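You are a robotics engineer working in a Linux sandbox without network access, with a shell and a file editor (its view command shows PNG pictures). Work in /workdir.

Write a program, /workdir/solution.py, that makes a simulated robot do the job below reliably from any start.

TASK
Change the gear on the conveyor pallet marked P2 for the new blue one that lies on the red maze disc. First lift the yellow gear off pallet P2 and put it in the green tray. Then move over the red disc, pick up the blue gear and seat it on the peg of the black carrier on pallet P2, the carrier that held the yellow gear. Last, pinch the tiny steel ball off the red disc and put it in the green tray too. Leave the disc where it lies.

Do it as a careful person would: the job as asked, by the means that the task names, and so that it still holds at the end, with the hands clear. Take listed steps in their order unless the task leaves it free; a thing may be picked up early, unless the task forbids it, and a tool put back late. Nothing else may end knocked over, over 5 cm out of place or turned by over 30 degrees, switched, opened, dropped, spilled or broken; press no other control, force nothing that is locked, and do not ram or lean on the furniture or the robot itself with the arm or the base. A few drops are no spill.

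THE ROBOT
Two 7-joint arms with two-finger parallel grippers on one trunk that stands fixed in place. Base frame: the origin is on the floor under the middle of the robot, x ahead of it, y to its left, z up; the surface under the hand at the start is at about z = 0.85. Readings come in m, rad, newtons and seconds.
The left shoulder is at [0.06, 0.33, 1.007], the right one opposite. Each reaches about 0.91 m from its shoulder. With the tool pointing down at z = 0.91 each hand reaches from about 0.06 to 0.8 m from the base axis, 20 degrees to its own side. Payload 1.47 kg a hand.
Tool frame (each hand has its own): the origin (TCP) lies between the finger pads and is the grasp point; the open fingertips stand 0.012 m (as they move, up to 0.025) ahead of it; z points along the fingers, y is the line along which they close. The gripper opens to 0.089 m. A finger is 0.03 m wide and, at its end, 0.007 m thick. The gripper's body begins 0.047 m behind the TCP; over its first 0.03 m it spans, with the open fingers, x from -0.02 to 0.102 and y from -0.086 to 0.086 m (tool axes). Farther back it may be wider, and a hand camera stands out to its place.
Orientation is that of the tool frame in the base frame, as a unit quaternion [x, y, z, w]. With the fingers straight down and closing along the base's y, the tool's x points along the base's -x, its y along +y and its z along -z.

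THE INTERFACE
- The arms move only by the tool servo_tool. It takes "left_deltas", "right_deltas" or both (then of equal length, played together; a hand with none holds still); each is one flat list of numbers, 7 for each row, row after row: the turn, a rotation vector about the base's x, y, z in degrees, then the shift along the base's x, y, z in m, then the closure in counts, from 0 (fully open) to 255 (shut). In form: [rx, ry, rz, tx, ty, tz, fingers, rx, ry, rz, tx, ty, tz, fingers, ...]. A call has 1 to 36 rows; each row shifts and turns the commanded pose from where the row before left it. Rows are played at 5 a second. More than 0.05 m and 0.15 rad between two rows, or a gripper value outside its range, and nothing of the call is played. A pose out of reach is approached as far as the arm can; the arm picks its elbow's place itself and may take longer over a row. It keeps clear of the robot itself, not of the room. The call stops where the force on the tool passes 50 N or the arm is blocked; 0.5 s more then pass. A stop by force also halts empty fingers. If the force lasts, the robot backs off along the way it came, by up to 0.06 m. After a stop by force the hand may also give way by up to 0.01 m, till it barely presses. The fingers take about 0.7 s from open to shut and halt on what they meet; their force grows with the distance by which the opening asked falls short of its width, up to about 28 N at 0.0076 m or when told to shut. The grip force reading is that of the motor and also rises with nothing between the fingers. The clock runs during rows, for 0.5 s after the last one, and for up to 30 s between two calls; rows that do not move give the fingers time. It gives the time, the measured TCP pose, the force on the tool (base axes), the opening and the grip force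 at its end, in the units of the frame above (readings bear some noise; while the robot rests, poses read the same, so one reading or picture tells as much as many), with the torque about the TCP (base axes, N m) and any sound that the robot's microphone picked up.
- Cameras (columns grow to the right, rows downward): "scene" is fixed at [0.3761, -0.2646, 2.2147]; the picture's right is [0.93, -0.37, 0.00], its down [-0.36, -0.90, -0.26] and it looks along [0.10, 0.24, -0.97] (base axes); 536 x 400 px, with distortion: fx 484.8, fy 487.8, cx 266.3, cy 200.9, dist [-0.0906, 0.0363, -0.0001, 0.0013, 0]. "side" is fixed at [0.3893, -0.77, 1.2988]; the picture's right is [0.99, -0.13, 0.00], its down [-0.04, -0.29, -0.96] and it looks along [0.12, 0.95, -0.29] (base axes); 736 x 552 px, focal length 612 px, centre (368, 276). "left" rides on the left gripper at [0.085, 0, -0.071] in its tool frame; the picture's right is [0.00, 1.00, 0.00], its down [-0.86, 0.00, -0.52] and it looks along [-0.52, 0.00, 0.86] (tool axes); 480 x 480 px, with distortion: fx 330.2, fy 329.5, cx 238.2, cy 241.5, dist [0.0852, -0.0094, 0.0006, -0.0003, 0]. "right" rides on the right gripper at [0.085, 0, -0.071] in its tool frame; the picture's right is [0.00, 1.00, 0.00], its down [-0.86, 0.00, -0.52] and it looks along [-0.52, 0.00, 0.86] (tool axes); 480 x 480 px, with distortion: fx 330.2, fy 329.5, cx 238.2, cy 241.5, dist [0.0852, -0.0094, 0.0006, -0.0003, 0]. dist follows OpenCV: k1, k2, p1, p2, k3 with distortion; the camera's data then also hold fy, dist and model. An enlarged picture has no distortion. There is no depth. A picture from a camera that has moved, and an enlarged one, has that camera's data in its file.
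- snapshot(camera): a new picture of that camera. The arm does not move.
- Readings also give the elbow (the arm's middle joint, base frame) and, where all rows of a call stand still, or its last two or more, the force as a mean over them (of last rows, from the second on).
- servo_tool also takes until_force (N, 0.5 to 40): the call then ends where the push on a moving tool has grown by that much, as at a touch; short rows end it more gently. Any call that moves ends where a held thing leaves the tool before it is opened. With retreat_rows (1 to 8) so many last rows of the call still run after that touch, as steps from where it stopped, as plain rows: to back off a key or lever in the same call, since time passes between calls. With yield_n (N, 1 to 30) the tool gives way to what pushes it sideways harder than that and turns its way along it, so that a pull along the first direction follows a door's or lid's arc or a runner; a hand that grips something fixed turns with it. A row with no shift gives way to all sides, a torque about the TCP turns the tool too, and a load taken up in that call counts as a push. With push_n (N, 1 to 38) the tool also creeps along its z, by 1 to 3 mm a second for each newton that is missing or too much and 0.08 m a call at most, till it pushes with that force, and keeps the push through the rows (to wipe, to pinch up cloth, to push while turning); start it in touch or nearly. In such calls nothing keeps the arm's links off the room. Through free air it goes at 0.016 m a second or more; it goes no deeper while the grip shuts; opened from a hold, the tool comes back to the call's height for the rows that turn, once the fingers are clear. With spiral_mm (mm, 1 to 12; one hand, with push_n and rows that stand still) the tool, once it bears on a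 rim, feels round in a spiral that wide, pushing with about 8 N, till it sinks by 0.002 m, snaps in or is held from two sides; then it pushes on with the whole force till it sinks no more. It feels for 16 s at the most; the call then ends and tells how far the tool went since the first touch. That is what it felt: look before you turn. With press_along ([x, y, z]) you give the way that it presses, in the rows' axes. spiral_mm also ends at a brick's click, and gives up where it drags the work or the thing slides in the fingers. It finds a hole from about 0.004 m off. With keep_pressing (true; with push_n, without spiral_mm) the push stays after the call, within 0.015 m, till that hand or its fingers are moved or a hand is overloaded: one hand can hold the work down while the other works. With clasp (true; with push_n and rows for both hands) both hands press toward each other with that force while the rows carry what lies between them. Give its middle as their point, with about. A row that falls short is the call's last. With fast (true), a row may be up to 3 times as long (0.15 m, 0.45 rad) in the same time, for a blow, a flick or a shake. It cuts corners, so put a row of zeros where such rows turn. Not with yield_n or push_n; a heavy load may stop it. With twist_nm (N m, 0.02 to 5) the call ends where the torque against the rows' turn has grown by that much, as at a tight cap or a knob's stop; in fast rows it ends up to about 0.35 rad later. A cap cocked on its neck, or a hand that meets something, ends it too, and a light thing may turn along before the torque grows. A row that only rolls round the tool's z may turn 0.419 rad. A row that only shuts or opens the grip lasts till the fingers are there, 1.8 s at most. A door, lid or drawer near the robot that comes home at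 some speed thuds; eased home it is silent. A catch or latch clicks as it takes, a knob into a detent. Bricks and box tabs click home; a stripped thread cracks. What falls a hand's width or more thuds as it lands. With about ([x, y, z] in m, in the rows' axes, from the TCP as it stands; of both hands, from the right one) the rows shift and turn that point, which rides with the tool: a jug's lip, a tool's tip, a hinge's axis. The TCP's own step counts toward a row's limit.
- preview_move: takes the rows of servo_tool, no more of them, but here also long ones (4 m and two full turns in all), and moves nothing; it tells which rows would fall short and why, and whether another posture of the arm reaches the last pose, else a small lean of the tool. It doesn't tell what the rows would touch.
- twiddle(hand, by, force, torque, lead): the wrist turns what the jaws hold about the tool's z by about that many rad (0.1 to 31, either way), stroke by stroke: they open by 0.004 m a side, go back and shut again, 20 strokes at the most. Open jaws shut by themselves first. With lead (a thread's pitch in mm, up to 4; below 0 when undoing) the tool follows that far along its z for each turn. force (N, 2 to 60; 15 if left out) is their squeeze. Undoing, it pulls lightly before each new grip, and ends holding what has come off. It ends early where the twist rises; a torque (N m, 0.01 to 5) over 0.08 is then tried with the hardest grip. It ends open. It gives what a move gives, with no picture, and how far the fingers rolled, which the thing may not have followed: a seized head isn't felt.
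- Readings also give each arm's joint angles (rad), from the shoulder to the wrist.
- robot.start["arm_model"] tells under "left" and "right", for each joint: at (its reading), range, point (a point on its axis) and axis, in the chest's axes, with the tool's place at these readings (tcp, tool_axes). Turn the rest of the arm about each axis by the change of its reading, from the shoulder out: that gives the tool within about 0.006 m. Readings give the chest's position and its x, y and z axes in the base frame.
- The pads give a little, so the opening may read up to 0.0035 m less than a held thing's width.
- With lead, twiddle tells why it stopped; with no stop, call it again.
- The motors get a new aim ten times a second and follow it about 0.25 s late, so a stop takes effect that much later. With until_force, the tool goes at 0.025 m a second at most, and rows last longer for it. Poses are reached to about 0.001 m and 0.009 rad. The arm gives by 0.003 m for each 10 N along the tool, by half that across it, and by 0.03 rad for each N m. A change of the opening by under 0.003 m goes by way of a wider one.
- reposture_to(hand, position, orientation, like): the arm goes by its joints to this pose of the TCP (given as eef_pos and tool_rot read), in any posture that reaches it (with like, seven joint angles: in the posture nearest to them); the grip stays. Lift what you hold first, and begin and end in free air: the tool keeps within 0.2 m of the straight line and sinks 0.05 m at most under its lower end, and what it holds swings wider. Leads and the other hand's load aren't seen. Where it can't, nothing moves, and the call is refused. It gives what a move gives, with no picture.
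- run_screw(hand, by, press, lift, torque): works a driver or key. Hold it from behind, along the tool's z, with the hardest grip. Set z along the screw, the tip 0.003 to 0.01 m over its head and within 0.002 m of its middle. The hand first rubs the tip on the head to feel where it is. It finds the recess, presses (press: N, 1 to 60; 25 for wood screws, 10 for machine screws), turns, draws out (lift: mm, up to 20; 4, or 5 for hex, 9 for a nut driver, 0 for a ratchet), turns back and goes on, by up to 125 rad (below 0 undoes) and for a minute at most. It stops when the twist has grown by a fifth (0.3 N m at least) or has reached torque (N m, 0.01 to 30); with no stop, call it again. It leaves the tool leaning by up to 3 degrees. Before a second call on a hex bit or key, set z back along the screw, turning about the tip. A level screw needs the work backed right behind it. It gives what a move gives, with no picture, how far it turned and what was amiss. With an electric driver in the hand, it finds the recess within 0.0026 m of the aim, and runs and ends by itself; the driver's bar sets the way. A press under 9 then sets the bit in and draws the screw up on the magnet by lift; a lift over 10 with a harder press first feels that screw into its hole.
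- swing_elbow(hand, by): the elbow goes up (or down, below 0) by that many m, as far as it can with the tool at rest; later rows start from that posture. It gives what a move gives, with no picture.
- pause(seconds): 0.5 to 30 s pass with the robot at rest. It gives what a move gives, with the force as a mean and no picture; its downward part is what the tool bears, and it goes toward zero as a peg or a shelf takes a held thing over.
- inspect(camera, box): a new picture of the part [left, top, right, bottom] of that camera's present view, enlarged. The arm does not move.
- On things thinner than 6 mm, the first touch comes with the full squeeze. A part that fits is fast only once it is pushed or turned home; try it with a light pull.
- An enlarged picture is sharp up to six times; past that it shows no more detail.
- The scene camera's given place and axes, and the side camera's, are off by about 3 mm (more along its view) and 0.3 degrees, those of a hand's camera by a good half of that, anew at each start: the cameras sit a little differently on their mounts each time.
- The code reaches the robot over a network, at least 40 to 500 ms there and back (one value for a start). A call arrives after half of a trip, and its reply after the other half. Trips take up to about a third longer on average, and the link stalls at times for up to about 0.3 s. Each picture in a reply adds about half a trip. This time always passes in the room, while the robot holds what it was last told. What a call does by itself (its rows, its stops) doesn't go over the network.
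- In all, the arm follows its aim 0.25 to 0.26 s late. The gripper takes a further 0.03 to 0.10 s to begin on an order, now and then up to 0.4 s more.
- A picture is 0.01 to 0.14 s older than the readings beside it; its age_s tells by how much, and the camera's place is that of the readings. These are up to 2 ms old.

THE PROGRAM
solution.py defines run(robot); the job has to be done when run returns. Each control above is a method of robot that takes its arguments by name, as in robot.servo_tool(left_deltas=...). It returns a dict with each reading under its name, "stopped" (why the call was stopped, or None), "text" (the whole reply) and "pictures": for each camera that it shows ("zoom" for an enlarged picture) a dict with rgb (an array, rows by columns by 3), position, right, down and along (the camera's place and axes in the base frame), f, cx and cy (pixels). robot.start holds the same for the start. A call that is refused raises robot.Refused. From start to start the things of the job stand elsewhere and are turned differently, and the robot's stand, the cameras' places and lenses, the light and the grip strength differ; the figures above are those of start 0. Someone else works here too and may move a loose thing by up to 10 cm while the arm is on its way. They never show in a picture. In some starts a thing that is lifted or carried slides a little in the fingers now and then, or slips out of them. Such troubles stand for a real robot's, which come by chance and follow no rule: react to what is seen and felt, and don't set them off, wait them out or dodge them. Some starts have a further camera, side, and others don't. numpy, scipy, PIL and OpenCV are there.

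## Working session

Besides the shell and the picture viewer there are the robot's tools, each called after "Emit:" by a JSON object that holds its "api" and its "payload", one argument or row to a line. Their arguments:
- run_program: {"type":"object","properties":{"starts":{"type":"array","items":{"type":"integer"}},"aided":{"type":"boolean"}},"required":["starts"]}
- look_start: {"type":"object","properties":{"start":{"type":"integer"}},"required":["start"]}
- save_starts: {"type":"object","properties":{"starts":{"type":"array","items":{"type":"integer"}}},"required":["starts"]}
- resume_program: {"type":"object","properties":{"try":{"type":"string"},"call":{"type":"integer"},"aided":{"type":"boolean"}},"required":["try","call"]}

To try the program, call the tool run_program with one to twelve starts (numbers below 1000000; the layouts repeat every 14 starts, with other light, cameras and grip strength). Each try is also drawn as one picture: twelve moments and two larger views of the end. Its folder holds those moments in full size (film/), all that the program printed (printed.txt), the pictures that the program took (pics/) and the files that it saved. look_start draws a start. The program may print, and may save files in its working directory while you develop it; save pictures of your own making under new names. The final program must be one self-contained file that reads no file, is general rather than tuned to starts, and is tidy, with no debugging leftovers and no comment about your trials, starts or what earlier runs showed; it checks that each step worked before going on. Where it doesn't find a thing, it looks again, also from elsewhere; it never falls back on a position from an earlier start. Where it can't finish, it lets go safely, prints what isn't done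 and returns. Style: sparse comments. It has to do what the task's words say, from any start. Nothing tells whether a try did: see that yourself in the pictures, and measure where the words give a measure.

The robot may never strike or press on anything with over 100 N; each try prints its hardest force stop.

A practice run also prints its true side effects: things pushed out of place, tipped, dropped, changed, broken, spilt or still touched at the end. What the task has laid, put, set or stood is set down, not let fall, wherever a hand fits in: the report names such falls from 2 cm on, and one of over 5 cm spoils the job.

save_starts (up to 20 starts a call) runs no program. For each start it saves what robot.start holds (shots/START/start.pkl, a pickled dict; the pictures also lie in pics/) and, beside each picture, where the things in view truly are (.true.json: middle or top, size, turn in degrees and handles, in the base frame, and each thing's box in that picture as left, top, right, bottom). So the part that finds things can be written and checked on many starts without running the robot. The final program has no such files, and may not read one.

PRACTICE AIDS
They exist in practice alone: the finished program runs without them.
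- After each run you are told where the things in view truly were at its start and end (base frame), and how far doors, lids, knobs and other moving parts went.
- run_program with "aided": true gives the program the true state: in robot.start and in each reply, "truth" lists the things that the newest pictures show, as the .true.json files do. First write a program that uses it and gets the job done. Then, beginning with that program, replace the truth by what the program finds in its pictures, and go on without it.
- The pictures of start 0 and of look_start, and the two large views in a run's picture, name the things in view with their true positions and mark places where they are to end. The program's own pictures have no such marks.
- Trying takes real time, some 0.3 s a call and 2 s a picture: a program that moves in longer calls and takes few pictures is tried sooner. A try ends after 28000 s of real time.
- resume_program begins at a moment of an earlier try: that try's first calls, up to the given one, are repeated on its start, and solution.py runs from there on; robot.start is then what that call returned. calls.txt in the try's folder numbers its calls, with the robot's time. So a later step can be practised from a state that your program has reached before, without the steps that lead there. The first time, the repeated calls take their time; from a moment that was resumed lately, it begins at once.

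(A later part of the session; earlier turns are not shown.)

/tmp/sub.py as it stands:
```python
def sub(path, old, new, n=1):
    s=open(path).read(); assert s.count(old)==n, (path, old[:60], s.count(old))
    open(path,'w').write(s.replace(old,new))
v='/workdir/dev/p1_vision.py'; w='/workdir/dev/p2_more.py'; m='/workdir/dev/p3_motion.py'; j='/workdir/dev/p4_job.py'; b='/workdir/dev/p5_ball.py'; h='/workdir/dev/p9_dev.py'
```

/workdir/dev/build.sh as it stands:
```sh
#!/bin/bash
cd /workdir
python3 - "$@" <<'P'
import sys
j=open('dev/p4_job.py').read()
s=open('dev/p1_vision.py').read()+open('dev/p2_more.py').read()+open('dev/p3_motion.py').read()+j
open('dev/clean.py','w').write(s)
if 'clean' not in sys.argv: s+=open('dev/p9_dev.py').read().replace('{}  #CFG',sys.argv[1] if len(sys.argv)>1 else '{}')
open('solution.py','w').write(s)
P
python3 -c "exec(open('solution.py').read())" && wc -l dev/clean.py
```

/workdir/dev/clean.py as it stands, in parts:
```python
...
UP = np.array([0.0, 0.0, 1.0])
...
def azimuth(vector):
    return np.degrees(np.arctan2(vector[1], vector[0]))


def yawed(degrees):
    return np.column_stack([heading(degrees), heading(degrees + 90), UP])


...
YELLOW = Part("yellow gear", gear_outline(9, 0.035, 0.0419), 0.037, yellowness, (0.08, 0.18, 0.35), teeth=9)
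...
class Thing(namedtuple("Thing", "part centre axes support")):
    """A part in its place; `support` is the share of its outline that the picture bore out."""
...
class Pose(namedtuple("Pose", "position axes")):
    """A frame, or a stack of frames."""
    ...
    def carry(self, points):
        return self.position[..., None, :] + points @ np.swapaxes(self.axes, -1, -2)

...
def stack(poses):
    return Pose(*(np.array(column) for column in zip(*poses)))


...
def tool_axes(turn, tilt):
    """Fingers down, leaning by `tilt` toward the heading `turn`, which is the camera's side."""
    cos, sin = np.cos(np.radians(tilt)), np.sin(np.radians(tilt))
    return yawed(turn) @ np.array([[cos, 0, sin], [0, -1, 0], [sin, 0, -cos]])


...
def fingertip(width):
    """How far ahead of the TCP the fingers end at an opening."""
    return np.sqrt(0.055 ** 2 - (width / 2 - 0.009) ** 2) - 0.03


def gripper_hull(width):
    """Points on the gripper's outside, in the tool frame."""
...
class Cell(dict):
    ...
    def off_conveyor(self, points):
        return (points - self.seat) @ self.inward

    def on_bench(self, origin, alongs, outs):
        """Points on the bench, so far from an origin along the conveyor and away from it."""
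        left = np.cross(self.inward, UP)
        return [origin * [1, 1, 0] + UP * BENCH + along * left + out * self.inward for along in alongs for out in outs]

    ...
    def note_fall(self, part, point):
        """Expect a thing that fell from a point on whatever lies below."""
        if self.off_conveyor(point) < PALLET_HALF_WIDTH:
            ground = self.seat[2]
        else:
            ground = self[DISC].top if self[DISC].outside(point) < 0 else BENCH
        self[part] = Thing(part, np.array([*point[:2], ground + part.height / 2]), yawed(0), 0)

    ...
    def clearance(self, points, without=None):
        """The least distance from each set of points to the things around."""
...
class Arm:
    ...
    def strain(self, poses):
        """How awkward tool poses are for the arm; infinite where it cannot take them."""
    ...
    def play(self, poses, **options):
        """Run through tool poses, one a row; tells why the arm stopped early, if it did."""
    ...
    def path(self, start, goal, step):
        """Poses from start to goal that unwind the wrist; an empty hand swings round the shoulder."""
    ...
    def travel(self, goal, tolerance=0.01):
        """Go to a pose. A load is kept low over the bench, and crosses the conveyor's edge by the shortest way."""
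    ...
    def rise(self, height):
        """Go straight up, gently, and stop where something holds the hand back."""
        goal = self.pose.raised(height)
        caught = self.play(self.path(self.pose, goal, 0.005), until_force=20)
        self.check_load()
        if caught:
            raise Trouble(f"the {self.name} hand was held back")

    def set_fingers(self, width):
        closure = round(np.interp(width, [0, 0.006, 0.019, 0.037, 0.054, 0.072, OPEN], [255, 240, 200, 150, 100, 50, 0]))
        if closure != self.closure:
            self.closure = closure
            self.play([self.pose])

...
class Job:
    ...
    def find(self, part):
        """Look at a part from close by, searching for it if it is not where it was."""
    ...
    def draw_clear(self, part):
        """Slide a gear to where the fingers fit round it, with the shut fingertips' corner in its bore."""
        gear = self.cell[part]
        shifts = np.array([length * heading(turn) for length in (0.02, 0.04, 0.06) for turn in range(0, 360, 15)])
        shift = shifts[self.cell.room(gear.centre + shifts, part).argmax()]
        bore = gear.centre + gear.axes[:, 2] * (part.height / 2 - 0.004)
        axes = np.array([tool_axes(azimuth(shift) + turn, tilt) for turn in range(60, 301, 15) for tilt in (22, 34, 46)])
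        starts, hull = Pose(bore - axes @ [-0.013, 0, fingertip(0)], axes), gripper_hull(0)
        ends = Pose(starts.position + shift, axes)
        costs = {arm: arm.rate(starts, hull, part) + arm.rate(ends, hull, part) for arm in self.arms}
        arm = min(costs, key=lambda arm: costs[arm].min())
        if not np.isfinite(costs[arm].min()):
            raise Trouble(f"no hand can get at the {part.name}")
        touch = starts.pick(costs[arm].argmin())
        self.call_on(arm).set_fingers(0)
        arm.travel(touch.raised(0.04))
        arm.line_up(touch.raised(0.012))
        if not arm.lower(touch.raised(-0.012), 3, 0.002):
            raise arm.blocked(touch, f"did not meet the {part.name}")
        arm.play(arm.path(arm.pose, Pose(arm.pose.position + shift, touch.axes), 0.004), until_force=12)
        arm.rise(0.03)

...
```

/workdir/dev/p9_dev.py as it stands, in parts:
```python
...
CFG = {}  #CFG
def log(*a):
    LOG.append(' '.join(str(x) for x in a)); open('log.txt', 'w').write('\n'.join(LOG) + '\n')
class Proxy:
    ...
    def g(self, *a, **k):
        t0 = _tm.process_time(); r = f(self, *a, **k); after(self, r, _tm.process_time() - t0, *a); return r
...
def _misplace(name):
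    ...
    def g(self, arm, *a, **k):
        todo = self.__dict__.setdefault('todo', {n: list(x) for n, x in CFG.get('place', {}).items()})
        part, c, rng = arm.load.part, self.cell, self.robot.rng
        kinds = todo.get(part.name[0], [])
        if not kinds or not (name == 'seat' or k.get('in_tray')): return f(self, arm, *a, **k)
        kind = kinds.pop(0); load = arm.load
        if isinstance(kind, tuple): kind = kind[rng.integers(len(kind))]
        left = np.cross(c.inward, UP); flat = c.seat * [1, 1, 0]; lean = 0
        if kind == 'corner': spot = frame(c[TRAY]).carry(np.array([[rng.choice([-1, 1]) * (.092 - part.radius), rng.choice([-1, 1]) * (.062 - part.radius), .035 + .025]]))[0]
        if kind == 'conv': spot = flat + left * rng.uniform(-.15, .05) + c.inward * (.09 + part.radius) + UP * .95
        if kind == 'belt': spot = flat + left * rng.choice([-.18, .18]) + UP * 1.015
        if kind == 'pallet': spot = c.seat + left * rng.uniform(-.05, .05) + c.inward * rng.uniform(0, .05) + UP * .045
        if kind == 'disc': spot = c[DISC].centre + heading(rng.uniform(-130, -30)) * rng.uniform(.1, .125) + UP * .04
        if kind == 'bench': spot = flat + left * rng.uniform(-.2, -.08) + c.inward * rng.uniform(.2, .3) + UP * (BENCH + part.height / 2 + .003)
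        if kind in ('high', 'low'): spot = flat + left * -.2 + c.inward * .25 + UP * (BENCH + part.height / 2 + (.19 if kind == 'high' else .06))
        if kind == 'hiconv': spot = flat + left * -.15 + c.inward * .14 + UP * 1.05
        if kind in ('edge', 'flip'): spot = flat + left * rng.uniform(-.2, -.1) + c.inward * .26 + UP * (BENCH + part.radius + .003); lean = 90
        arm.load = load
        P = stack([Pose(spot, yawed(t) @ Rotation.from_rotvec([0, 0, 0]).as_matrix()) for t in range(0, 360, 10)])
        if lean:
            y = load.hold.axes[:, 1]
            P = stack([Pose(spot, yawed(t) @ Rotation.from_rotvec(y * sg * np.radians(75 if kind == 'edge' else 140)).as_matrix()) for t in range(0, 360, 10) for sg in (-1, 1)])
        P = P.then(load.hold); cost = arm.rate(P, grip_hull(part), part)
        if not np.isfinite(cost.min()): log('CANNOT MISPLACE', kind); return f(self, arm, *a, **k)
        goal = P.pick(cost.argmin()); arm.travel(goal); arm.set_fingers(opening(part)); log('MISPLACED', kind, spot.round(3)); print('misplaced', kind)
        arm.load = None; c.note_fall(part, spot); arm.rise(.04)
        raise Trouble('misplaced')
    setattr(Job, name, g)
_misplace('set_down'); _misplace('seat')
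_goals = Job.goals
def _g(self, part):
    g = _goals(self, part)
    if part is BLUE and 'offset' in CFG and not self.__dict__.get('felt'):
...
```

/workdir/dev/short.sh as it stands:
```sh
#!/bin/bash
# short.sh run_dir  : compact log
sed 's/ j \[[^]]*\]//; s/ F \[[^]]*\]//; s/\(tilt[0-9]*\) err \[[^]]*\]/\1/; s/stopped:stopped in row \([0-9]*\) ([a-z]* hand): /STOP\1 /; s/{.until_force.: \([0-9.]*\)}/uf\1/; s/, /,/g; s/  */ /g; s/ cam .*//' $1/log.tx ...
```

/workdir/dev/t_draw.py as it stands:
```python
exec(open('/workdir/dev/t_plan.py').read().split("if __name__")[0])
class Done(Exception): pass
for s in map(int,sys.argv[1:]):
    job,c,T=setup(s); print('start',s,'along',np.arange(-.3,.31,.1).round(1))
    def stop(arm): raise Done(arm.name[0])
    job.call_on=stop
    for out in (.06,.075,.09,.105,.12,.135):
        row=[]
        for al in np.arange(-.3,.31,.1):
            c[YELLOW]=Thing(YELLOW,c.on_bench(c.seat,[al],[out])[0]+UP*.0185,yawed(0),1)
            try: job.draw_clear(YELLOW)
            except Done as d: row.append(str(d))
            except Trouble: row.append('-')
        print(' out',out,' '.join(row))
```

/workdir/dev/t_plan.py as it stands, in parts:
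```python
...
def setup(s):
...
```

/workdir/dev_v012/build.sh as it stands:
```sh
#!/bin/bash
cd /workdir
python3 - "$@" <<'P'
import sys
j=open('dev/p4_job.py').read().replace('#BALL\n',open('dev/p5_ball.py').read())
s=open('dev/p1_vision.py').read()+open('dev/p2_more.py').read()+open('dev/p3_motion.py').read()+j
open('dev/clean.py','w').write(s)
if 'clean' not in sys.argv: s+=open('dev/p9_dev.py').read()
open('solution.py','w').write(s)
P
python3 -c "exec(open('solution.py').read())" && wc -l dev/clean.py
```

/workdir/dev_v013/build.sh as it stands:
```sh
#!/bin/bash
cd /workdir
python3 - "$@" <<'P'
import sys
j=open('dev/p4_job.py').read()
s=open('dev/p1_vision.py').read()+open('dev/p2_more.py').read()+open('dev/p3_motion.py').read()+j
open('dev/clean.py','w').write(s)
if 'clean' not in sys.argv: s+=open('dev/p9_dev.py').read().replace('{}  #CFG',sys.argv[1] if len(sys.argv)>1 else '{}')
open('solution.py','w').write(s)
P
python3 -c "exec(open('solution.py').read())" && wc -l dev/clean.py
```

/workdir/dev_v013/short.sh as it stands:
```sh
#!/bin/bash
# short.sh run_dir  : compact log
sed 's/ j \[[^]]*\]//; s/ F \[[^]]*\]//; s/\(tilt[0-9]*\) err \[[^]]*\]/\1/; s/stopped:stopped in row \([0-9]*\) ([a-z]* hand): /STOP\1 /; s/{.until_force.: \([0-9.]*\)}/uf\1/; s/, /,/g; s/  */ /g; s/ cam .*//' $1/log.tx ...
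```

```bash
cd /workdir; sed -n 1,30p dev/t_plan.py; cat > /tmp/dbg.py <<'E'
exec(open('/workdir/dev/t_plan.py').read().split("if __name__")[0])
job,c,T=setup(int(sys.argv[1]))
for out in (.075,.09,.105):
  c[YELLOW]=gear=Thing(YELLOW,c.on_bench(c.seat,[0.0],[out])[0]+UP*.0185,yawed(0),1)
  bore=gear.centre+UP*(.0185-.004)
  print('out',out)
  for tilt in (22,34,46,52,56):
    axes=np.array([tool_axes(azimuth(c.inward)+t,tilt) for t in range(120,241,15)])
    P=Pose(bore-axes@[-0.013,0,fingertip(0)],axes)
    print(' ',tilt,'gap',(c.clearance(P.carry(gripper_hull(0)),YELLOW)*1e3).round(0),'strain',job.arms[1].strain(P).round(1))
E
python3 /tmp/dbg.py 40
```

```text
import sys,pickle,json,glob,time
exec(open('/workdir/dev/clean.py').read())
class R: pass
def setup(s):
    d=pickle.load(open(f'shots/{s}/start.pkl','rb')); T={}
    for f in glob.glob(f'shots/{s}/pics/*.true.json')+glob.glob(f'shots/{s+14}/pics/*.true.json'):
        for t in json.load(open(f))['things']: T[t['name']]=t
    r=R(); r.start=d; job=Job(r); c=job.cell
    y=np.array(T['9-tooth gear']['centre']); b=np.array(T['12-tooth gear']['centre'])
    c[YELLOW]=Thing(YELLOW,y,yawed(-73),1); c[BLUE]=Thing(BLUE,b,yawed(-90),1); c[DISC]=Thing(DISC,b+[-.02,0,-.03],yawed(0),1)
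    c[TRAY]=Thing(TRAY,np.array(T['good tray']['top'][:2]+[.885]),yawed(T['good tray']['yaw']),1); c[CARRIER]=Thing(CARRIER,y-UP*.021,yawed(90),1)
    return job,c,T
def show(job,part,s=''):
    c=job.cell; t0=time.time(); plan=job.plan(part,False)
    if not plan: print(s,part.name,'NO PLAN'); return None
    arm,tilt,rest=plan; hull=grip_hull(part); H=tilt
    P=frame(c[part]).then(H); g=arm.choose(P,hull,part); L=hold_on(c[part],g); Q=placings(L,job.goals(part) if rest is None else [rest]); p=arm.choose(Q,hull,part)
    print(s,part.name[:6],arm.name[0],round(np.degrees(np.arccos(abs(tilt.axes[0,2,2])))),'pick az %.0f c %.1f gap %.1f'%(tool_turn(g.axes),arm.rate(P,hull,part).min(),1e3*c.clearance(g.carry(hull),part)),'place',p.position.round(3),'az %.0f c %.1f gap %.1f'%(tool_turn(p.axes),arm.rate(Q,hull,part).min(),1e3*c.clearance(p.carry(hull),part)),'' if rest is None else 'RELAY',f'{time.time()-t0:.1f}s')
    t=Thing(part,*p.then(L.hold.inverse()),1)
    c[part]=t if t.lean<1 else Thing(part,rest,yawed(0),1)
    return rest
if __name__=='__main__':
  for s in map(int,sys.argv[1:]):
    job,c,T=setup(s)
    while show(job,YELLOW,s) is not None: pass
    c[BLUE]=Thing(BLUE,job.goals(BLUE)[0],yawed(0),1)
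    c[BALL]=Thing(BALL,np.array(T['steel ball']['centre']) if 'steel ball' in T else c[DISC].centre+[-.07,-.03,.016],yawed(0),1)
    while show(job,BALL,s) is not None: passTraceback (most recent call last):
  File "/tmp/dbg.py", line 2, in <module>
    job,c,T=setup(int(sys.argv[1]))
            ~~~~~^^^^^^^^^^^^^^^^^^
  File "<string>", line 5, in setup
FileNotFoundError: [Errno 2] No such file or directory: 'shots/40/start.pkl'
```

```bash
cd /workdir; ls shots | tr '\n' ' '; python3 /tmp/dbg.py 12
```

```text
0 1 10 11 12 13 14 15 16 17 18 19 2 20 21 22 23 24 25 26 27 28 29 3 30 31 32 33 4 5 6 7 8 9 out 0.075
  22 gap [-50. -43. -43. -37. -36. -37. -43. -43. -50.] strain [2.1 1.7 1.1 0.6 0.2 0.  0.1 0.4 0.8]
  34 gap [-45. -42. -34. -34. -33. -34. -34. -42. -45.] strain [4.  3.2 2.2 1.3 1.2 1.3 1.3 1.2 1.7]
  46 gap [-44. -31. -30. -31. -29. -31. -30. -31. -44.] strain [6.2 5.1 4.  4.9 7.1 8.7 8.1 6.  4.2]
  52 gap [-40. -27. -28. -28. -27. -28. -28. -27. -40.] strain [ 7.3  6.1  5.6  8.  12.1 15.2 14.  10.   6.5]
  56 gap [-37. -26. -27. -27. -26. -27. -27. -26. -37.] strain [ 8.   6.7  6.9 10.5 16.1 20.6 18.9 13.2  8.4]
out 0.09
  22 gap [-43. -39. -29. -22. -21. -22. -29. -39. -43.] strain [2.1 1.7 1.1 0.6 0.2 0.  0.1 0.4 0.8]
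  34 gap [-37. -27. -19. -19. -18. -19. -19. -27. -37.] strain [4.  3.2 2.3 1.4 1.3 1.5 1.4 1.3 1.7]
  46 gap [-29. -16. -15. -16. -14. -16. -15. -16. -29.] strain [6.2 5.1 4.1 5.1 7.4 9.1 8.6 6.3 4.4]
  52 gap [-25. -12. -13. -13. -12. -13. -13. -12. -25.] strain [ 7.4  6.1  5.8  8.3 12.5 15.8 14.8 10.6  6.9]
  56 gap [-22. -11. -12. -12. -11. -12. -12. -11. -22.] strain [ 8.1  6.7  7.1 10.8 16.6 21.4 19.8 13.9  8.8]
out 0.105
  22 gap [-30. -24. -14.  -8.  -8.  -8. -14. -24. -30.] strain [2.1 1.7 1.1 0.6 0.2 0.  0.1 0.3 0.8]
  34 gap [-22. -12.  -4.  -4.  -3.  -4.  -4. -12. -22.] strain [4.  3.3 2.3 1.4 1.4 1.6 1.5 1.4 1.7]
  46 gap [-14.  -1.  -0.  -1.   1.  -1.  -0.  -1. -14.] strain [6.2 5.2 4.2 5.3 7.7 9.5 9.  6.7 4.7]
  52 gap [-10.   3.   2.   2.   3.   2.   2.   3. -10.] strain [ 7.4  6.2  5.9  8.5 12.9 16.4 15.5 11.2  7.3]
  56 gap [-7.  4.  3.  3.  4.  3.  3.  4. -7.] strain [ 8.1  6.8  7.3 11.  17.  22.1 20.7 14.7  9.3]
```

```bash
cd /workdir; cat > /tmp/dbg.py <<'E'
exec(open('/workdir/dev/t_plan.py').read().split("if __name__")[0])
job,c,T=setup(int(sys.argv[1]))
for out in (.075,.09,.105,.12):
  c[YELLOW]=gear=Thing(YELLOW,c.on_bench(c.seat,[0.0],[out])[0]+UP*.0185,yawed(0),1)
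  bore=gear.centre+UP*(.0185-.004)
  print('out',out)
  for tilt in (34,46,54):
   for roll in (30,45,60):
    axes=np.array([tool_axes(azimuth(c.inward)+t,tilt)@yawed(roll) for t in range(120,241,15)])
    P=Pose(bore-axes@[-0.013,0.005,fingertip(0)],axes)
    print(' ',tilt,roll,'gap',(c.clearance(P.carry(gripper_hull(0)),YELLOW)*1e3).round(0),'strain',job.arms[1].strain(P).round(1))
E
python3 /tmp/dbg.py 12; ls start0/pics
```

```text
out 0.075
  34 30 gap [-46. -38. -31. -33. -35. -35. -35. -35. -47.] strain [4.4 3.6 2.5 1.5 1.3 1.4 1.2 1.1 1.6]
  34 45 gap [-46. -36. -29. -30. -33. -36. -36. -36. -40.] strain [4.8 3.9 2.7 1.7 1.5 1.5 1.3 1.1 1.5]
  34 60 gap [-40. -36. -28. -26. -30. -34. -37. -37. -37.] strain [5.1 4.2 3.  2.  1.8 1.7 1.4 1.2 1.6]
  46 30 gap [-40. -27. -26. -29. -31. -31. -32. -33. -40.] strain [6.6 5.4 4.3 5.1 7.2 8.8 8.  5.8 4. ]
  46 45 gap [-39. -25. -21. -26. -30. -32. -33. -34. -35.] strain [6.9 5.6 4.5 5.4 7.5 8.9 8.1 5.8 4. ]
  46 60 gap [-34. -24. -20. -22. -27. -31. -34. -35. -36.] strain [7.2 6.  4.8 5.8 7.9 9.2 8.3 5.8 4. ]
  54 30 gap [-36. -20. -24. -26. -28. -28. -30. -31. -37.] strain [ 8.   6.6  6.5  9.4 14.2 17.8 16.2 11.3  7.2]
  54 45 gap [-34. -20. -19. -23. -27. -29. -30. -33. -34.] strain [ 8.3  6.8  6.8  9.8 14.6 18.  16.2 11.3  7.1]
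  54 60 gap [-29. -19. -19. -19. -24. -29. -32. -33. -35.] strain [ 8.6  7.1  7.1 10.2 15.1 18.4 16.4 11.3  7.1]
out 0.09
  34 30 gap [-31. -25. -21. -18. -20. -20. -20. -20. -32.] strain [4.5 3.6 2.6 1.6 1.5 1.5 1.4 1.2 1.5]
  34 45 gap [-31. -21. -17. -15. -18. -21. -21. -21. -25.] strain [4.8 3.9 2.8 1.8 1.6 1.7 1.5 1.2 1.5]
  34 60 gap [-28. -21. -13. -12. -15. -19. -22. -30. -32.] strain [5.2 4.2 3.1 2.1 1.9 1.9 1.6 1.3 1.6]
  46 30 gap [-25. -12. -11. -14. -16. -16. -17. -18. -25.] strain [6.6 5.5 4.4 5.3 7.5 9.2 8.5 6.2 4.2]
  46 45 gap [-24. -10.  -6. -11. -15. -17. -18. -23. -23.] strain [6.9 5.7 4.6 5.6 7.8 9.4 8.6 6.2 4.2]
  46 60 gap [-19.  -9.  -5.  -7. -12. -16. -19. -26. -28.] strain [7.3 6.  4.9 6.  8.2 9.7 8.8 6.2 4.2]
  54 30 gap [-21.  -5.  -9. -11. -13. -13. -15. -16. -22.] strain [ 8.1  6.7  6.7  9.7 14.6 18.5 17.  12.   7.6]
  54 45 gap [-19.  -5.  -4.  -8. -12. -14. -15. -21. -28.] strain [ 8.3  6.9  6.9 10.  15.  18.7 17.  11.9  7.5]
  54 60 gap [-14.  -4.  -4.  -4.  -9. -14. -17. -19. -31.] strain [ 8.7  7.2  7.3 10.5 15.5 19.1 17.2 11.9  7.5]
out 0.105
  34 30 gap [-16. -10.  -6.  -3.  -5.  -5. -11. -11. -17.] strain [4.5 3.7 2.6 1.7 1.6 1.7 1.5 1.3 1.5]
  34 45 gap [-16.  -6.  -2.  -0.  -3. -11. -15. -20. -20.] strain [4.8 3.9 2.8 1.9 1.7 1.8 1.6 1.3 1.5]
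  34 60 gap [-13.  -6.   2.   3.  -1.  -9. -19. -26. -32.] strain [5.2 4.3 3.1 2.2 2.  2.  1.7 1.4 1.5]
  46 30 gap [-10.   3.   4.   1.  -1.  -1.  -4. -10. -11.] strain [6.6 5.5 4.5 5.5 7.8 9.5 8.9 6.6 4.5]
  46 45 gap [ -9.   5.   7.   4.   0.  -2. -11. -17. -23.] strain [6.9 5.7 4.7 5.8 8.1 9.7 9.  6.5 4.4]
  46 60 gap [ -4.   6.   7.   7.   3.  -1. -10. -21. -28.] strain [ 7.3  6.1  5.   6.1  8.5 10.1  9.2  6.6  4.4]
  54 30 gap [ -6.   7.   6.   4.   2.   2.   0.  -6. -14.] strain [ 8.1  6.8  6.8  9.9 15.  19.1 17.8 12.6  8. ]
  54 45 gap [ -4.   7.   7.   7.   3.   1.  -7. -14. -23.] strain [ 8.3  7.   7.1 10.3 15.4 19.4 17.9 12.6  7.9]
  54 60 gap [  1.   7.   7.   7.   6.   1.  -2. -14. -26.] strain [ 8.7  7.3  7.5 10.7 15.9 19.8 18.1 12.6  7.9]
out 0.12
  34 30 gap [ -1.   5.   7.   7.   7.   1.  -5. -11. -11.] strain [4.5 3.7 2.6 1.7 1.7 1.8 1.6 1.4 1.5]
  34 45 gap [ -1.   7.   7.   7.   6.  -6. -11. -15. -20.] strain [4.8 4.  2.9 1.9 1.8 1.9 1.7 1.4 1.5]
  34 60 gap [  2.   7.   7.   7.   7.  -2. -14. -22. -28.] strain [5.2 4.3 3.1 2.2 2.1 2.1 1.9 1.5 1.5]
  46 30 gap [ 5.  7.  7.  7.  7.  7.  4. -4. -7.] strain [6.7 5.6 4.6 5.6 8.  9.9 9.4 6.9 4.7]
  46 45 gap [  6.   7.   7.   7.   7.   7.  -5. -11. -17.] strain [ 7.   5.8  4.8  5.9  8.3 10.1  9.4  6.9  4.6]
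  46 60 gap [  7.   7.   7.   7.   7.   7.  -4. -17. -26.] strain [ 7.3  6.1  5.1  6.3  8.7 10.4  9.6  7.   4.7]
  54 30 gap [ 7.  7.  7.  7.  7.  7.  7.  3. -6.] strain [ 8.1  6.8  6.9 10.1 15.3 19.7 18.6 13.3  8.5]
  54 45 gap [  7.   7.   7.   7.   7.   7.   7.  -8. -18.] strain [ 8.4  7.   7.2 10.5 15.7 20.  18.6 13.2  8.3]
  54 60 gap [  7.   7.   7.   7.   7.   7.   5.  -9. -21.] strain [ 8.7  7.3  7.6 10.9 16.2 20.5 18.9 13.2  8.3]
000_left.json
000_left.png
000_right.json
000_right.png
000_scene.json
000_scene.png
000_side.json
000_side.png
```

View /workdir/start0/pics/000_side.png

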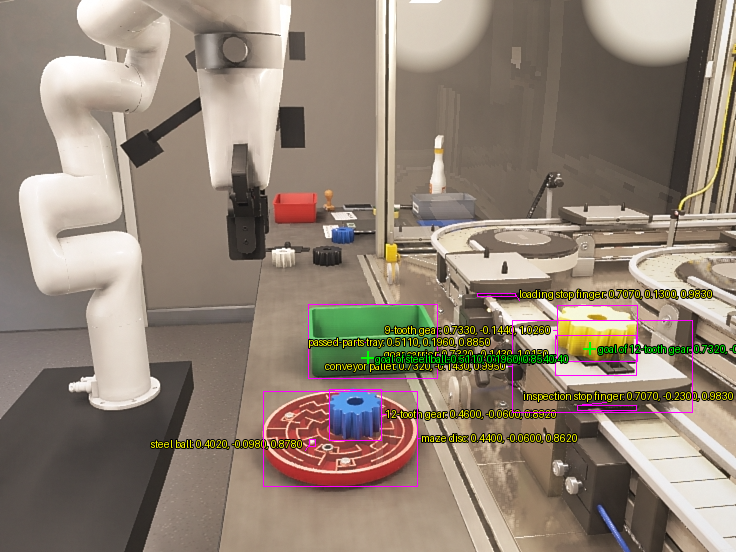

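```bash
cd /workdir; python3 - <<'E'
exec(open('/tmp/sub.py').read())
sub(j,'''        axes = np.array([tool_axes(azimuth(shift) + turn, tilt) for turn in range(60, 301, 15) for tilt in (22, 34, 46)])
        starts, hull = Pose(bore - axes @ [-0.013, 0, fingertip(0)], axes), gripper_hull(0)
''','''        axes = np.array([tool_axes(azimuth(shift) + turn, tilt) @ yawed(roll)
                         for turn in range(60, 301, 15) for tilt in (22, 34, 46, 54) for roll in (0, -50, 50)])
        corners = np.array([way @ [-0.013, -0.01 * way[2, 1], fingertip(0)] for way in axes])
        starts, hull = Pose(bore - corners, axes), gripper_hull(0)
''')
sub(h,'''        arm.load = None; c.note_fall(part, spot); arm.rise(.04)
''','''        arm.load = None; c.note_fall(part, spot); arm.rise(.04)
        if kind == 'conv' and 'shove' in CFG:
            self.find(part); g = c[part]; d = c.off_conveyor(g.centre) - CFG['shove']
            P = stack([Pose(g.centre + c.inward * (part.radius + .03) - UP * .005, tool_axes(azimuth(-c.inward), 54))])
            P = Pose(P.position[0] - P.axes[0] @ [0, 0, fingertip(0)] + UP * .012, P.axes[0]); arm.set_fingers(0); arm.travel(P)
            arm.play(arm.path(arm.pose, Pose(P.position - c.inward * (d + .02), P.axes), .004), until_force=12); arm.play(arm.path(arm.pose, P, .01)); arm.rise(.04); log('SHOVED')
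''')
E
dev/build.sh "{'place':{'y':['conv'],'b':['conv']},'shove':0.103}"; sed -i 's/(.06,.075,.09,.105,.12,.135)/(.09,.095,.1,.105,.12,.135)/' dev/t_draw.py; time python3 dev/t_draw.py 12 8 3
```

```text
1338 dev/clean.py
start 12 along [-0.3 -0.2 -0.1  0.   0.1  0.2  0.3]
 out 0.09 - - - - - - -
 out 0.095 - - - - - - -
 out 0.1 r l l l r l r
 out 0.105 r l l l l l r
 out 0.12 r r l l l r r
 out 0.135 r r l l l r l
start 8 along [-0.3 -0.2 -0.1  0.   0.1  0.2  0.3]
 out 0.09 - - - - - - -
 out 0.095 - - - - - - -
 out 0.1 r l l l r l l
 out 0.105 r l l l r l l
 out 0.12 r l l l l l r
 out 0.135 r r l l r l r
start 3 along [-0.3 -0.2 -0.1  0.   0.1  0.2  0.3]
 out 0.09 - - - - - - -
 out 0.095 - - - - - - -
 out 0.1 r l l l r r r
 out 0.105 r l l l l r r
 out 0.12 r r l l r r l
 out 0.135 r r r l l r l
real	0m13.854s
user	0m12.407s
sys	0m1.416s
```

Emit:
{"api": "run_program", "payload": {
  "starts": [12,3],
  "aided": true
}}

```text
start 12: the program ran to its end; ended at 332 s after 170 calls; force stops 0; side effects: none; picture: runs/029_start12/film.png
truly, at the start (base frame, m): 9-tooth gear middle [0.683, -0.144, 1.026], turned -73.0 degrees; good tray top [0.395, 0.304, 0.854], turned -10.0 degrees; 12-tooth gear middle [0.41, -0.06, 0.892], turned -90.0 degrees; carrier top [0.682, -0.143, 1.008], turned -90.0 degrees; steel ball middle [0.475, -0.086, 0.878], turned -161.0 degrees; mode switch middle [0.378, -0.612, 0.924], turned to 0.0 degrees (shut 0.0, open 90.0); loading stop switch middle [0.378, -0.678, 0.924], turned to 0.0 degrees (shut 0.0, open 90.0); inspection stop switch middle [0.378, -0.744, 0.924], turned to 0.0 degrees (shut 0.0, open 90.0); stop button middle [0.302, -0.663, 0.918], slid to -0.0 (shut 0.0, open 0.004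); start button middle [0.302, -0.607, 0.918], slid to -0.0 (shut 0.0, open 0.004); speed dial middle [0.462, -0.832, 0.924], turned to 90.0 degrees (shut 0.0, open 180.0); jog button middle [0.302, -0.719, 0.918], slid to -0.0 (shut 0.0, open 0.004); ring light switch middle [0.378, -0.81, 0.924], turned to 0.0 degrees (shut 0.0, open 90.0); check button middle [0.302, -0.775, 0.918], slid to -0.0 (shut 0.0, open 0.004); reset button middle [0.302, -0.831, 0.918], slid to -0.0 (shut 0.0, open 0.004); main switch middle [0.456, -0.92, 0.922], turned to 90.0 degrees (shut 0.0, open 90.0)
truly, at the end (base frame, m): 9-tooth gear middle [0.408, 0.315, 0.872], turned -90.0 degrees; good tray top [0.395, 0.304, 0.854], turned -10.0 degrees; 12-tooth gear middle [0.683, -0.143, 1.026], turned -160.0 degrees; carrier top [0.683, -0.143, 1.008], turned -90.0 degrees; steel ball middle [0.338, 0.314, 0.858], turned -121.0 degrees; start button middle [0.302, -0.607, 0.918], slid to -0.0 (shut 0.0, open 0.004); stop button middle [0.302, -0.663, 0.918], slid to -0.0 (shut 0.0, open 0.004); jog button middle [0.302, -0.719, 0.918], slid to -0.0 (shut 0.0, open 0.004); mode switch middle [0.378, -0.612, 0.924], turned to 0.0 degrees (shut 0.0, open 90.0); loading stop switch middle [0.378, -0.678, 0.924], turned to 0.0 degrees (shut 0.0, open 90.0); check button middle [0.302, -0.775, 0.918], slid to -0.0 (shut 0.0, open 0.004); inspection stop switch middle [0.378, -0.744, 0.924], turned to 0.0 degrees (shut 0.0, open 90.0); reset button middle [0.302, -0.831, 0.918], slid to -0.0 (shut 0.0, open 0.004); ring light switch middle [0.378, -0.81, 0.924], turned to 0.0 degrees (shut 0.0, open 90.0); 10-tooth gear middle [0.31, 0.8, 0.868], turned 90.0 degrees; emergency stop middle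 [0.325, -0.915, 0.946], slid to 0.0 (shut 0.0, open 0.009)
truly, parts that move: mode switch turns from 0 (shut) to 90 (open) degrees: 0 at the start, 0 to 0 on the way, 0 at the end; loading stop switch turns from 0 (shut) to 90 (open) degrees: 0 at the start, 0 to 0 on the way, 0 at the end; inspection stop switch turns from 0 (shut) to 90 (open) degrees: 0 at the start, 0 to 0 on the way, 0 at the end; stop button slides from 0 (shut) to 4 (open) mm: -0 at the start, -0 to -0 on the way, -0 at the end; start button slides from 0 (shut) to 4 (open) mm: -0 at the start, -0 to -0 on the way, -0 at the end; speed dial turns from 0 (shut) to 180 (open) degrees: 90 at the start, 90 to 90 on the way, 90 at the end; jog button slides from 0 (shut) to 4 (open) mm: -0 at the start, -0 to -0 on the way, -0 at the end; ring light switch turns from 0 (shut) to 90 (open) degrees: 0 at the start, 0 to 0 on the way, 0 at the end
misplaced conv
Setback: misplaced
misplaced conv
Setback: misplaced
end 332.0 pictures 43

start 3: the program ran to its end; ended at 344 s after 154 calls; force stops 0; side effects: none; picture: runs/029_start3/film.png
truly, at the start (base frame, m): 9-tooth gear middle [0.783, -0.094, 1.026], turned -73.0 degrees; good tray top [0.471, 0.461, 0.854], turned 110.0 degrees; 12-tooth gear middle [0.51, -0.01, 0.892], turned -90.0 degrees; carrier top [0.782, -0.093, 1.008], turned -90.0 degrees; start button middle [0.402, -0.557, 0.918], slid to -0.0 (shut 0.0, open 0.004); mode switch middle [0.478, -0.562, 0.924], turned to 0.0 degrees (shut 0.0, open 90.0); stop button middle [0.402, -0.613, 0.918], slid to -0.0 (shut 0.0, open 0.004); loading stop switch middle [0.478, -0.628, 0.924], turned to 0.0 degrees (shut 0.0, open 90.0); jog button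 middle [0.402, -0.669, 0.918], slid to -0.0 (shut 0.0, open 0.004); inspection stop switch middle [0.478, -0.694, 0.924], turned to 0.0 degrees (shut 0.0, open 90.0); check button middle [0.402, -0.725, 0.918], slid to -0.0 (shut 0.0, open 0.004); ring light switch middle [0.478, -0.76, 0.924], turned to 0.0 degrees (shut 0.0, open 90.0); reset button middle [0.402, -0.781, 0.918], slid to -0.0 (shut 0.0, open 0.004); speed dial middle [0.562, -0.782, 0.924], turned to 90.0 degrees (shut 0.0, open 180.0); emergency stop middle [0.425, -0.865, 0.946], slid to 0.0 (shut 0.0, open 0.009)
truly, at the end (base frame, m): 9-tooth gear middle [0.484, 0.457, 0.872], turned -60.0 degrees; good tray top [0.471, 0.461, 0.854], turned 110.0 degrees; 12-tooth gear middle [0.781, -0.093, 1.026], turned 170.0 degrees; carrier top [0.782, -0.093, 1.008], turned -90.0 degrees; steel ball middle [0.453, 0.518, 0.858], turned 86.0 degrees; start button middle [0.402, -0.557, 0.918], slid to -0.0 (shut 0.0, open 0.004); stop button middle [0.402, -0.613, 0.918], slid to -0.0 (shut 0.0, open 0.004); jog button middle [0.402, -0.669, 0.918], slid to -0.0 (shut 0.0, open 0.004); check button middle [0.402, -0.725, 0.918], slid to -0.0 (shut 0.0, open 0.004); mode switch middle [0.478, -0.562, 0.924], turned to 0.0 degrees (shut 0.0, open 90.0); loading stop switch middle [0.478, -0.628, 0.924], turned to 0.0 degrees (shut 0.0, open 90.0); reset button middle [0.402, -0.781, 0.918], slid to -0.0 (shut 0.0, open 0.004); inspection stop switch middle [0.478, -0.694, 0.924], turned to 0.0 degrees (shut 0.0, open 90.0); ring light switch middle [0.478, -0.76, 0.924], turned to 0.0 degrees (shut 0.0, open 90.0); passed-parts tray middle [0.471, 0.461, 0.885], turned 110.0 degrees; emergency stop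 middle [0.425, -0.865, 0.946], slid to 0.0 (shut 0.0, open 0.009)
truly, parts that move: start button slides from 0 (shut) to 4 (open) mm: -0 at the start, -0 to -0 on the way, -0 at the end; mode switch turns from 0 (shut) to 90 (open) degrees: 0 at the start, 0 to 0 on the way, 0 at the end; stop button slides from 0 (shut) to 4 (open) mm: -0 at the start, -0 to -0 on the way, -0 at the end; loading stop switch turns from 0 (shut) to 90 (open) degrees: 0 at the start, 0 to 0 on the way, 0 at the end; jog button slides from 0 (shut) to 4 (open) mm: -0 at the start, -0 to -0 on the way, -0 at the end; inspection stop switch turns from 0 (shut) to 90 (open) degrees: 0 at the start, 0 to 0 on the way, 0 at the end; check button slides from 0 (shut) to 4 (open) mm: -0 at the start, -0 to -0 on the way, -0 at the end; ring light switch turns from 0 (shut) to 90 (open) degrees: 0 at the start, 0 to 0 on the way, 0 at the end
misplaced conv
Setback: misplaced
end 343.2 pictures 43
```

```bash
cd /workdir; for s in 12 3; do echo == $s; dev/short.sh runs/029_start$s | grep -A22 MISPLACED | cut -c1-120 | grep -v ' see \| load' ; done
```

```text
== 12
MISPLACED conv [ 0.553 -0.256 0.95 ]
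 #23 t53.5 r 9r [0.5502,-0.2539,0.9954] az-0 tilt22 w 0.0887 uf20
 #24 t55.1 r 5r [0.508,-0.2628,0.9862] az8 tilt28 w 0.0887 
 #26 t56.8 r 1r [0.508,-0.2623,0.9856] az8 tilt28 w 0.0 
 #27 t59.8 r 7r [0.4594,-0.2601,0.8881] az1 tilt54 w 0.0 
 truth 9-tooth gear [0.57,-0.255,0.868] tilt 0
 #28 t63.1 r 13r [0.5039,-0.2585,0.8893] az1 tilt54 w 0.0 uf12 STOP13 the force on the tool change
 #29 t64.7 r 5r [0.4587,-0.2603,0.8882] az0 tilt54 w 0.0 
 #30 t67.1 r 9r [0.4596,-0.2599,0.9256] az0 tilt54 w 0.0 uf20
SHOVED
TROUBLE misplaced
 #31 t68.1 r 1r [0.4597,-0.2599,0.9256] az0 tilt54 w 0.0161 
 #32 t69.7 r 5r [0.5034,-0.2649,0.9849] az9 tilt28 w 0.0161 
 #33 t71.1 r 1r [0.5033,-0.265,0.9848] az9 tilt28 w 0.0891 
 #35 t75.7 r 17r [0.2005,-0.5791,1.2061] az-60 tilt0 w 0.0891 
 #36 t77.0 l 1r [0.2008,0.5806,1.2068] az60 tilt0 w 0.0 
 #37 t84.9 l 36r [0.6273,-0.1218,1.0741] az-62 tilt31 w 0.0 
 #38 t87.3 l 9r [0.5614,-0.2594,0.947] az-74 tilt34 w 0.0 
 #39 t88.6 l 4r [0.5621,-0.2597,0.9333] az-75 tilt34 w 0.0 uf6
 #40 t90.0 l 4r [0.5609,-0.2596,0.9197] az-75 tilt34 w 0.0 uf6
 #41 t92.1 l 12r [0.5607,-0.2598,0.9096] az-74 tilt34 w 0.0 uf3 STOP8 the force on the tool changed 
--
MISPLACED conv [ 0.561 -0.265 0.95 ]
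 #84 t174.2 r 8r [0.5616,-0.2648,1.0032] az5 tilt22 w 0.083 uf20
 #85 t176.7 r 9r [0.5162,-0.2716,0.9686] az7 tilt28 w 0.083 
 #86 t177.7 r 1r [0.5162,-0.2718,0.9689] az7 tilt28 w 0.0889 
 #88 t179.9 r 1r [0.5162,-0.2718,0.969] az7 tilt28 w 0.0 
 #89 t182.1 r 8r [0.434,-0.1964,0.89] az0 tilt54 w 0.0 
 truth 12-tooth gear [0.579,-0.204,0.868] tilt 0
 #90 t187.1 r 22r [0.5176,-0.2006,0.8901] az0 tilt54 w 0.0 uf12
 #91 t189.5 r 9r [0.4332,-0.2,0.8897] az1 tilt54 w 0.0 
 #92 t191.9 r 9r [0.4332,-0.1999,0.93] az1 tilt54 w 0.0 uf20
SHOVED
TROUBLE misplaced
 #93 t192.9 r 1r [0.4332,-0.1999,0.93] az1 tilt54 w 0.0161 
 #94 t195.2 r 8r [0.349,-0.0895,1.0892] az40 tilt28 w 0.0161 
 #95 t196.6 r 1r [0.3491,-0.0896,1.0893] az40 tilt28 w 0.0882 
 #97 t198.8 r 7r [0.4735,-0.215,0.968] az16 tilt28 w 0.0882 
 #99 t203.4 r 17r [0.2003,-0.5762,1.2104] az-60 tilt0 w 0.0882 
 #100 t204.8 l 1r [0.2008,0.5787,1.2088] az60 tilt0 w 0.0 
 #101 t212.6 l 36r [0.5863,-0.1734,1.0687] az-71 tilt33 w 0.0 
 #102 t214.4 l 6r [0.57,-0.2082,0.9499] az-75 tilt34 w 0.0 
== 3
MISPLACED conv [ 0.661 -0.109 0.95 ]
 #70 t167.8 r 9r [0.6611,-0.1082,1.0008] az15 tilt38 w 0.0836 uf20
 #71 t170.4 r 9r [0.618,-0.1252,0.9698] az20 tilt28 w 0.0839 
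 #72 t171.7 r 1r [0.618,-0.1252,0.9699] az20 tilt28 w 0.0887 
 #74 t173.8 r 1r [0.618,-0.1252,0.9699] az20 tilt28 w 0.0 
 #75 t176.6 r 9r [0.5714,-0.1124,0.8889] az0 tilt54 w 0.0 
 truth 12-tooth gear [0.679,-0.11,0.868] tilt 0
 #76 t179.8 r 12r [0.6182,-0.1111,0.8907] az0 tilt54 w 0.0 uf12
 #77 t181.6 r 5r [0.5706,-0.1128,0.8904] az1 tilt54 w 0.0 
 #78 t184.1 r 9r [0.571,-0.114,0.9295] az1 tilt54 w 0.0 uf20
SHOVED
TROUBLE misplaced
 #79 t185.3 r 1r [0.5712,-0.1142,0.93] az1 tilt54 w 0.0159 
 #80 t187.5 r 7r [0.4551,-0.0396,1.09] az36 tilt28 w 0.0159 
 #81 t189.1 r 1r [0.4551,-0.0399,1.0898] az36 tilt28 w 0.0889 
 #83 t191.7 r 7r [0.6092,-0.1246,0.9705] az20 tilt28 w 0.0889 
 #85 t198.3 r 24r [0.1989,-0.5832,1.2069] az-60 tilt0 w 0.0889 
 #86 t199.8 l 1r [0.1993,0.5797,1.2065] az60 tilt0 w 0.0001 
 #87 t208.0 l 36r [0.6696,-0.1133,1.0623] az-55 tilt46 w 0.0001 
 #88 t209.7 l 4r [0.6697,-0.1123,0.9484] az-55 tilt46 w 0.0001 
```

```bash
cd /workdir; dev/build.sh; rm -rf dev_v014; cp -r dev dev_v014
```

```text
1338 dev/clean.py
```

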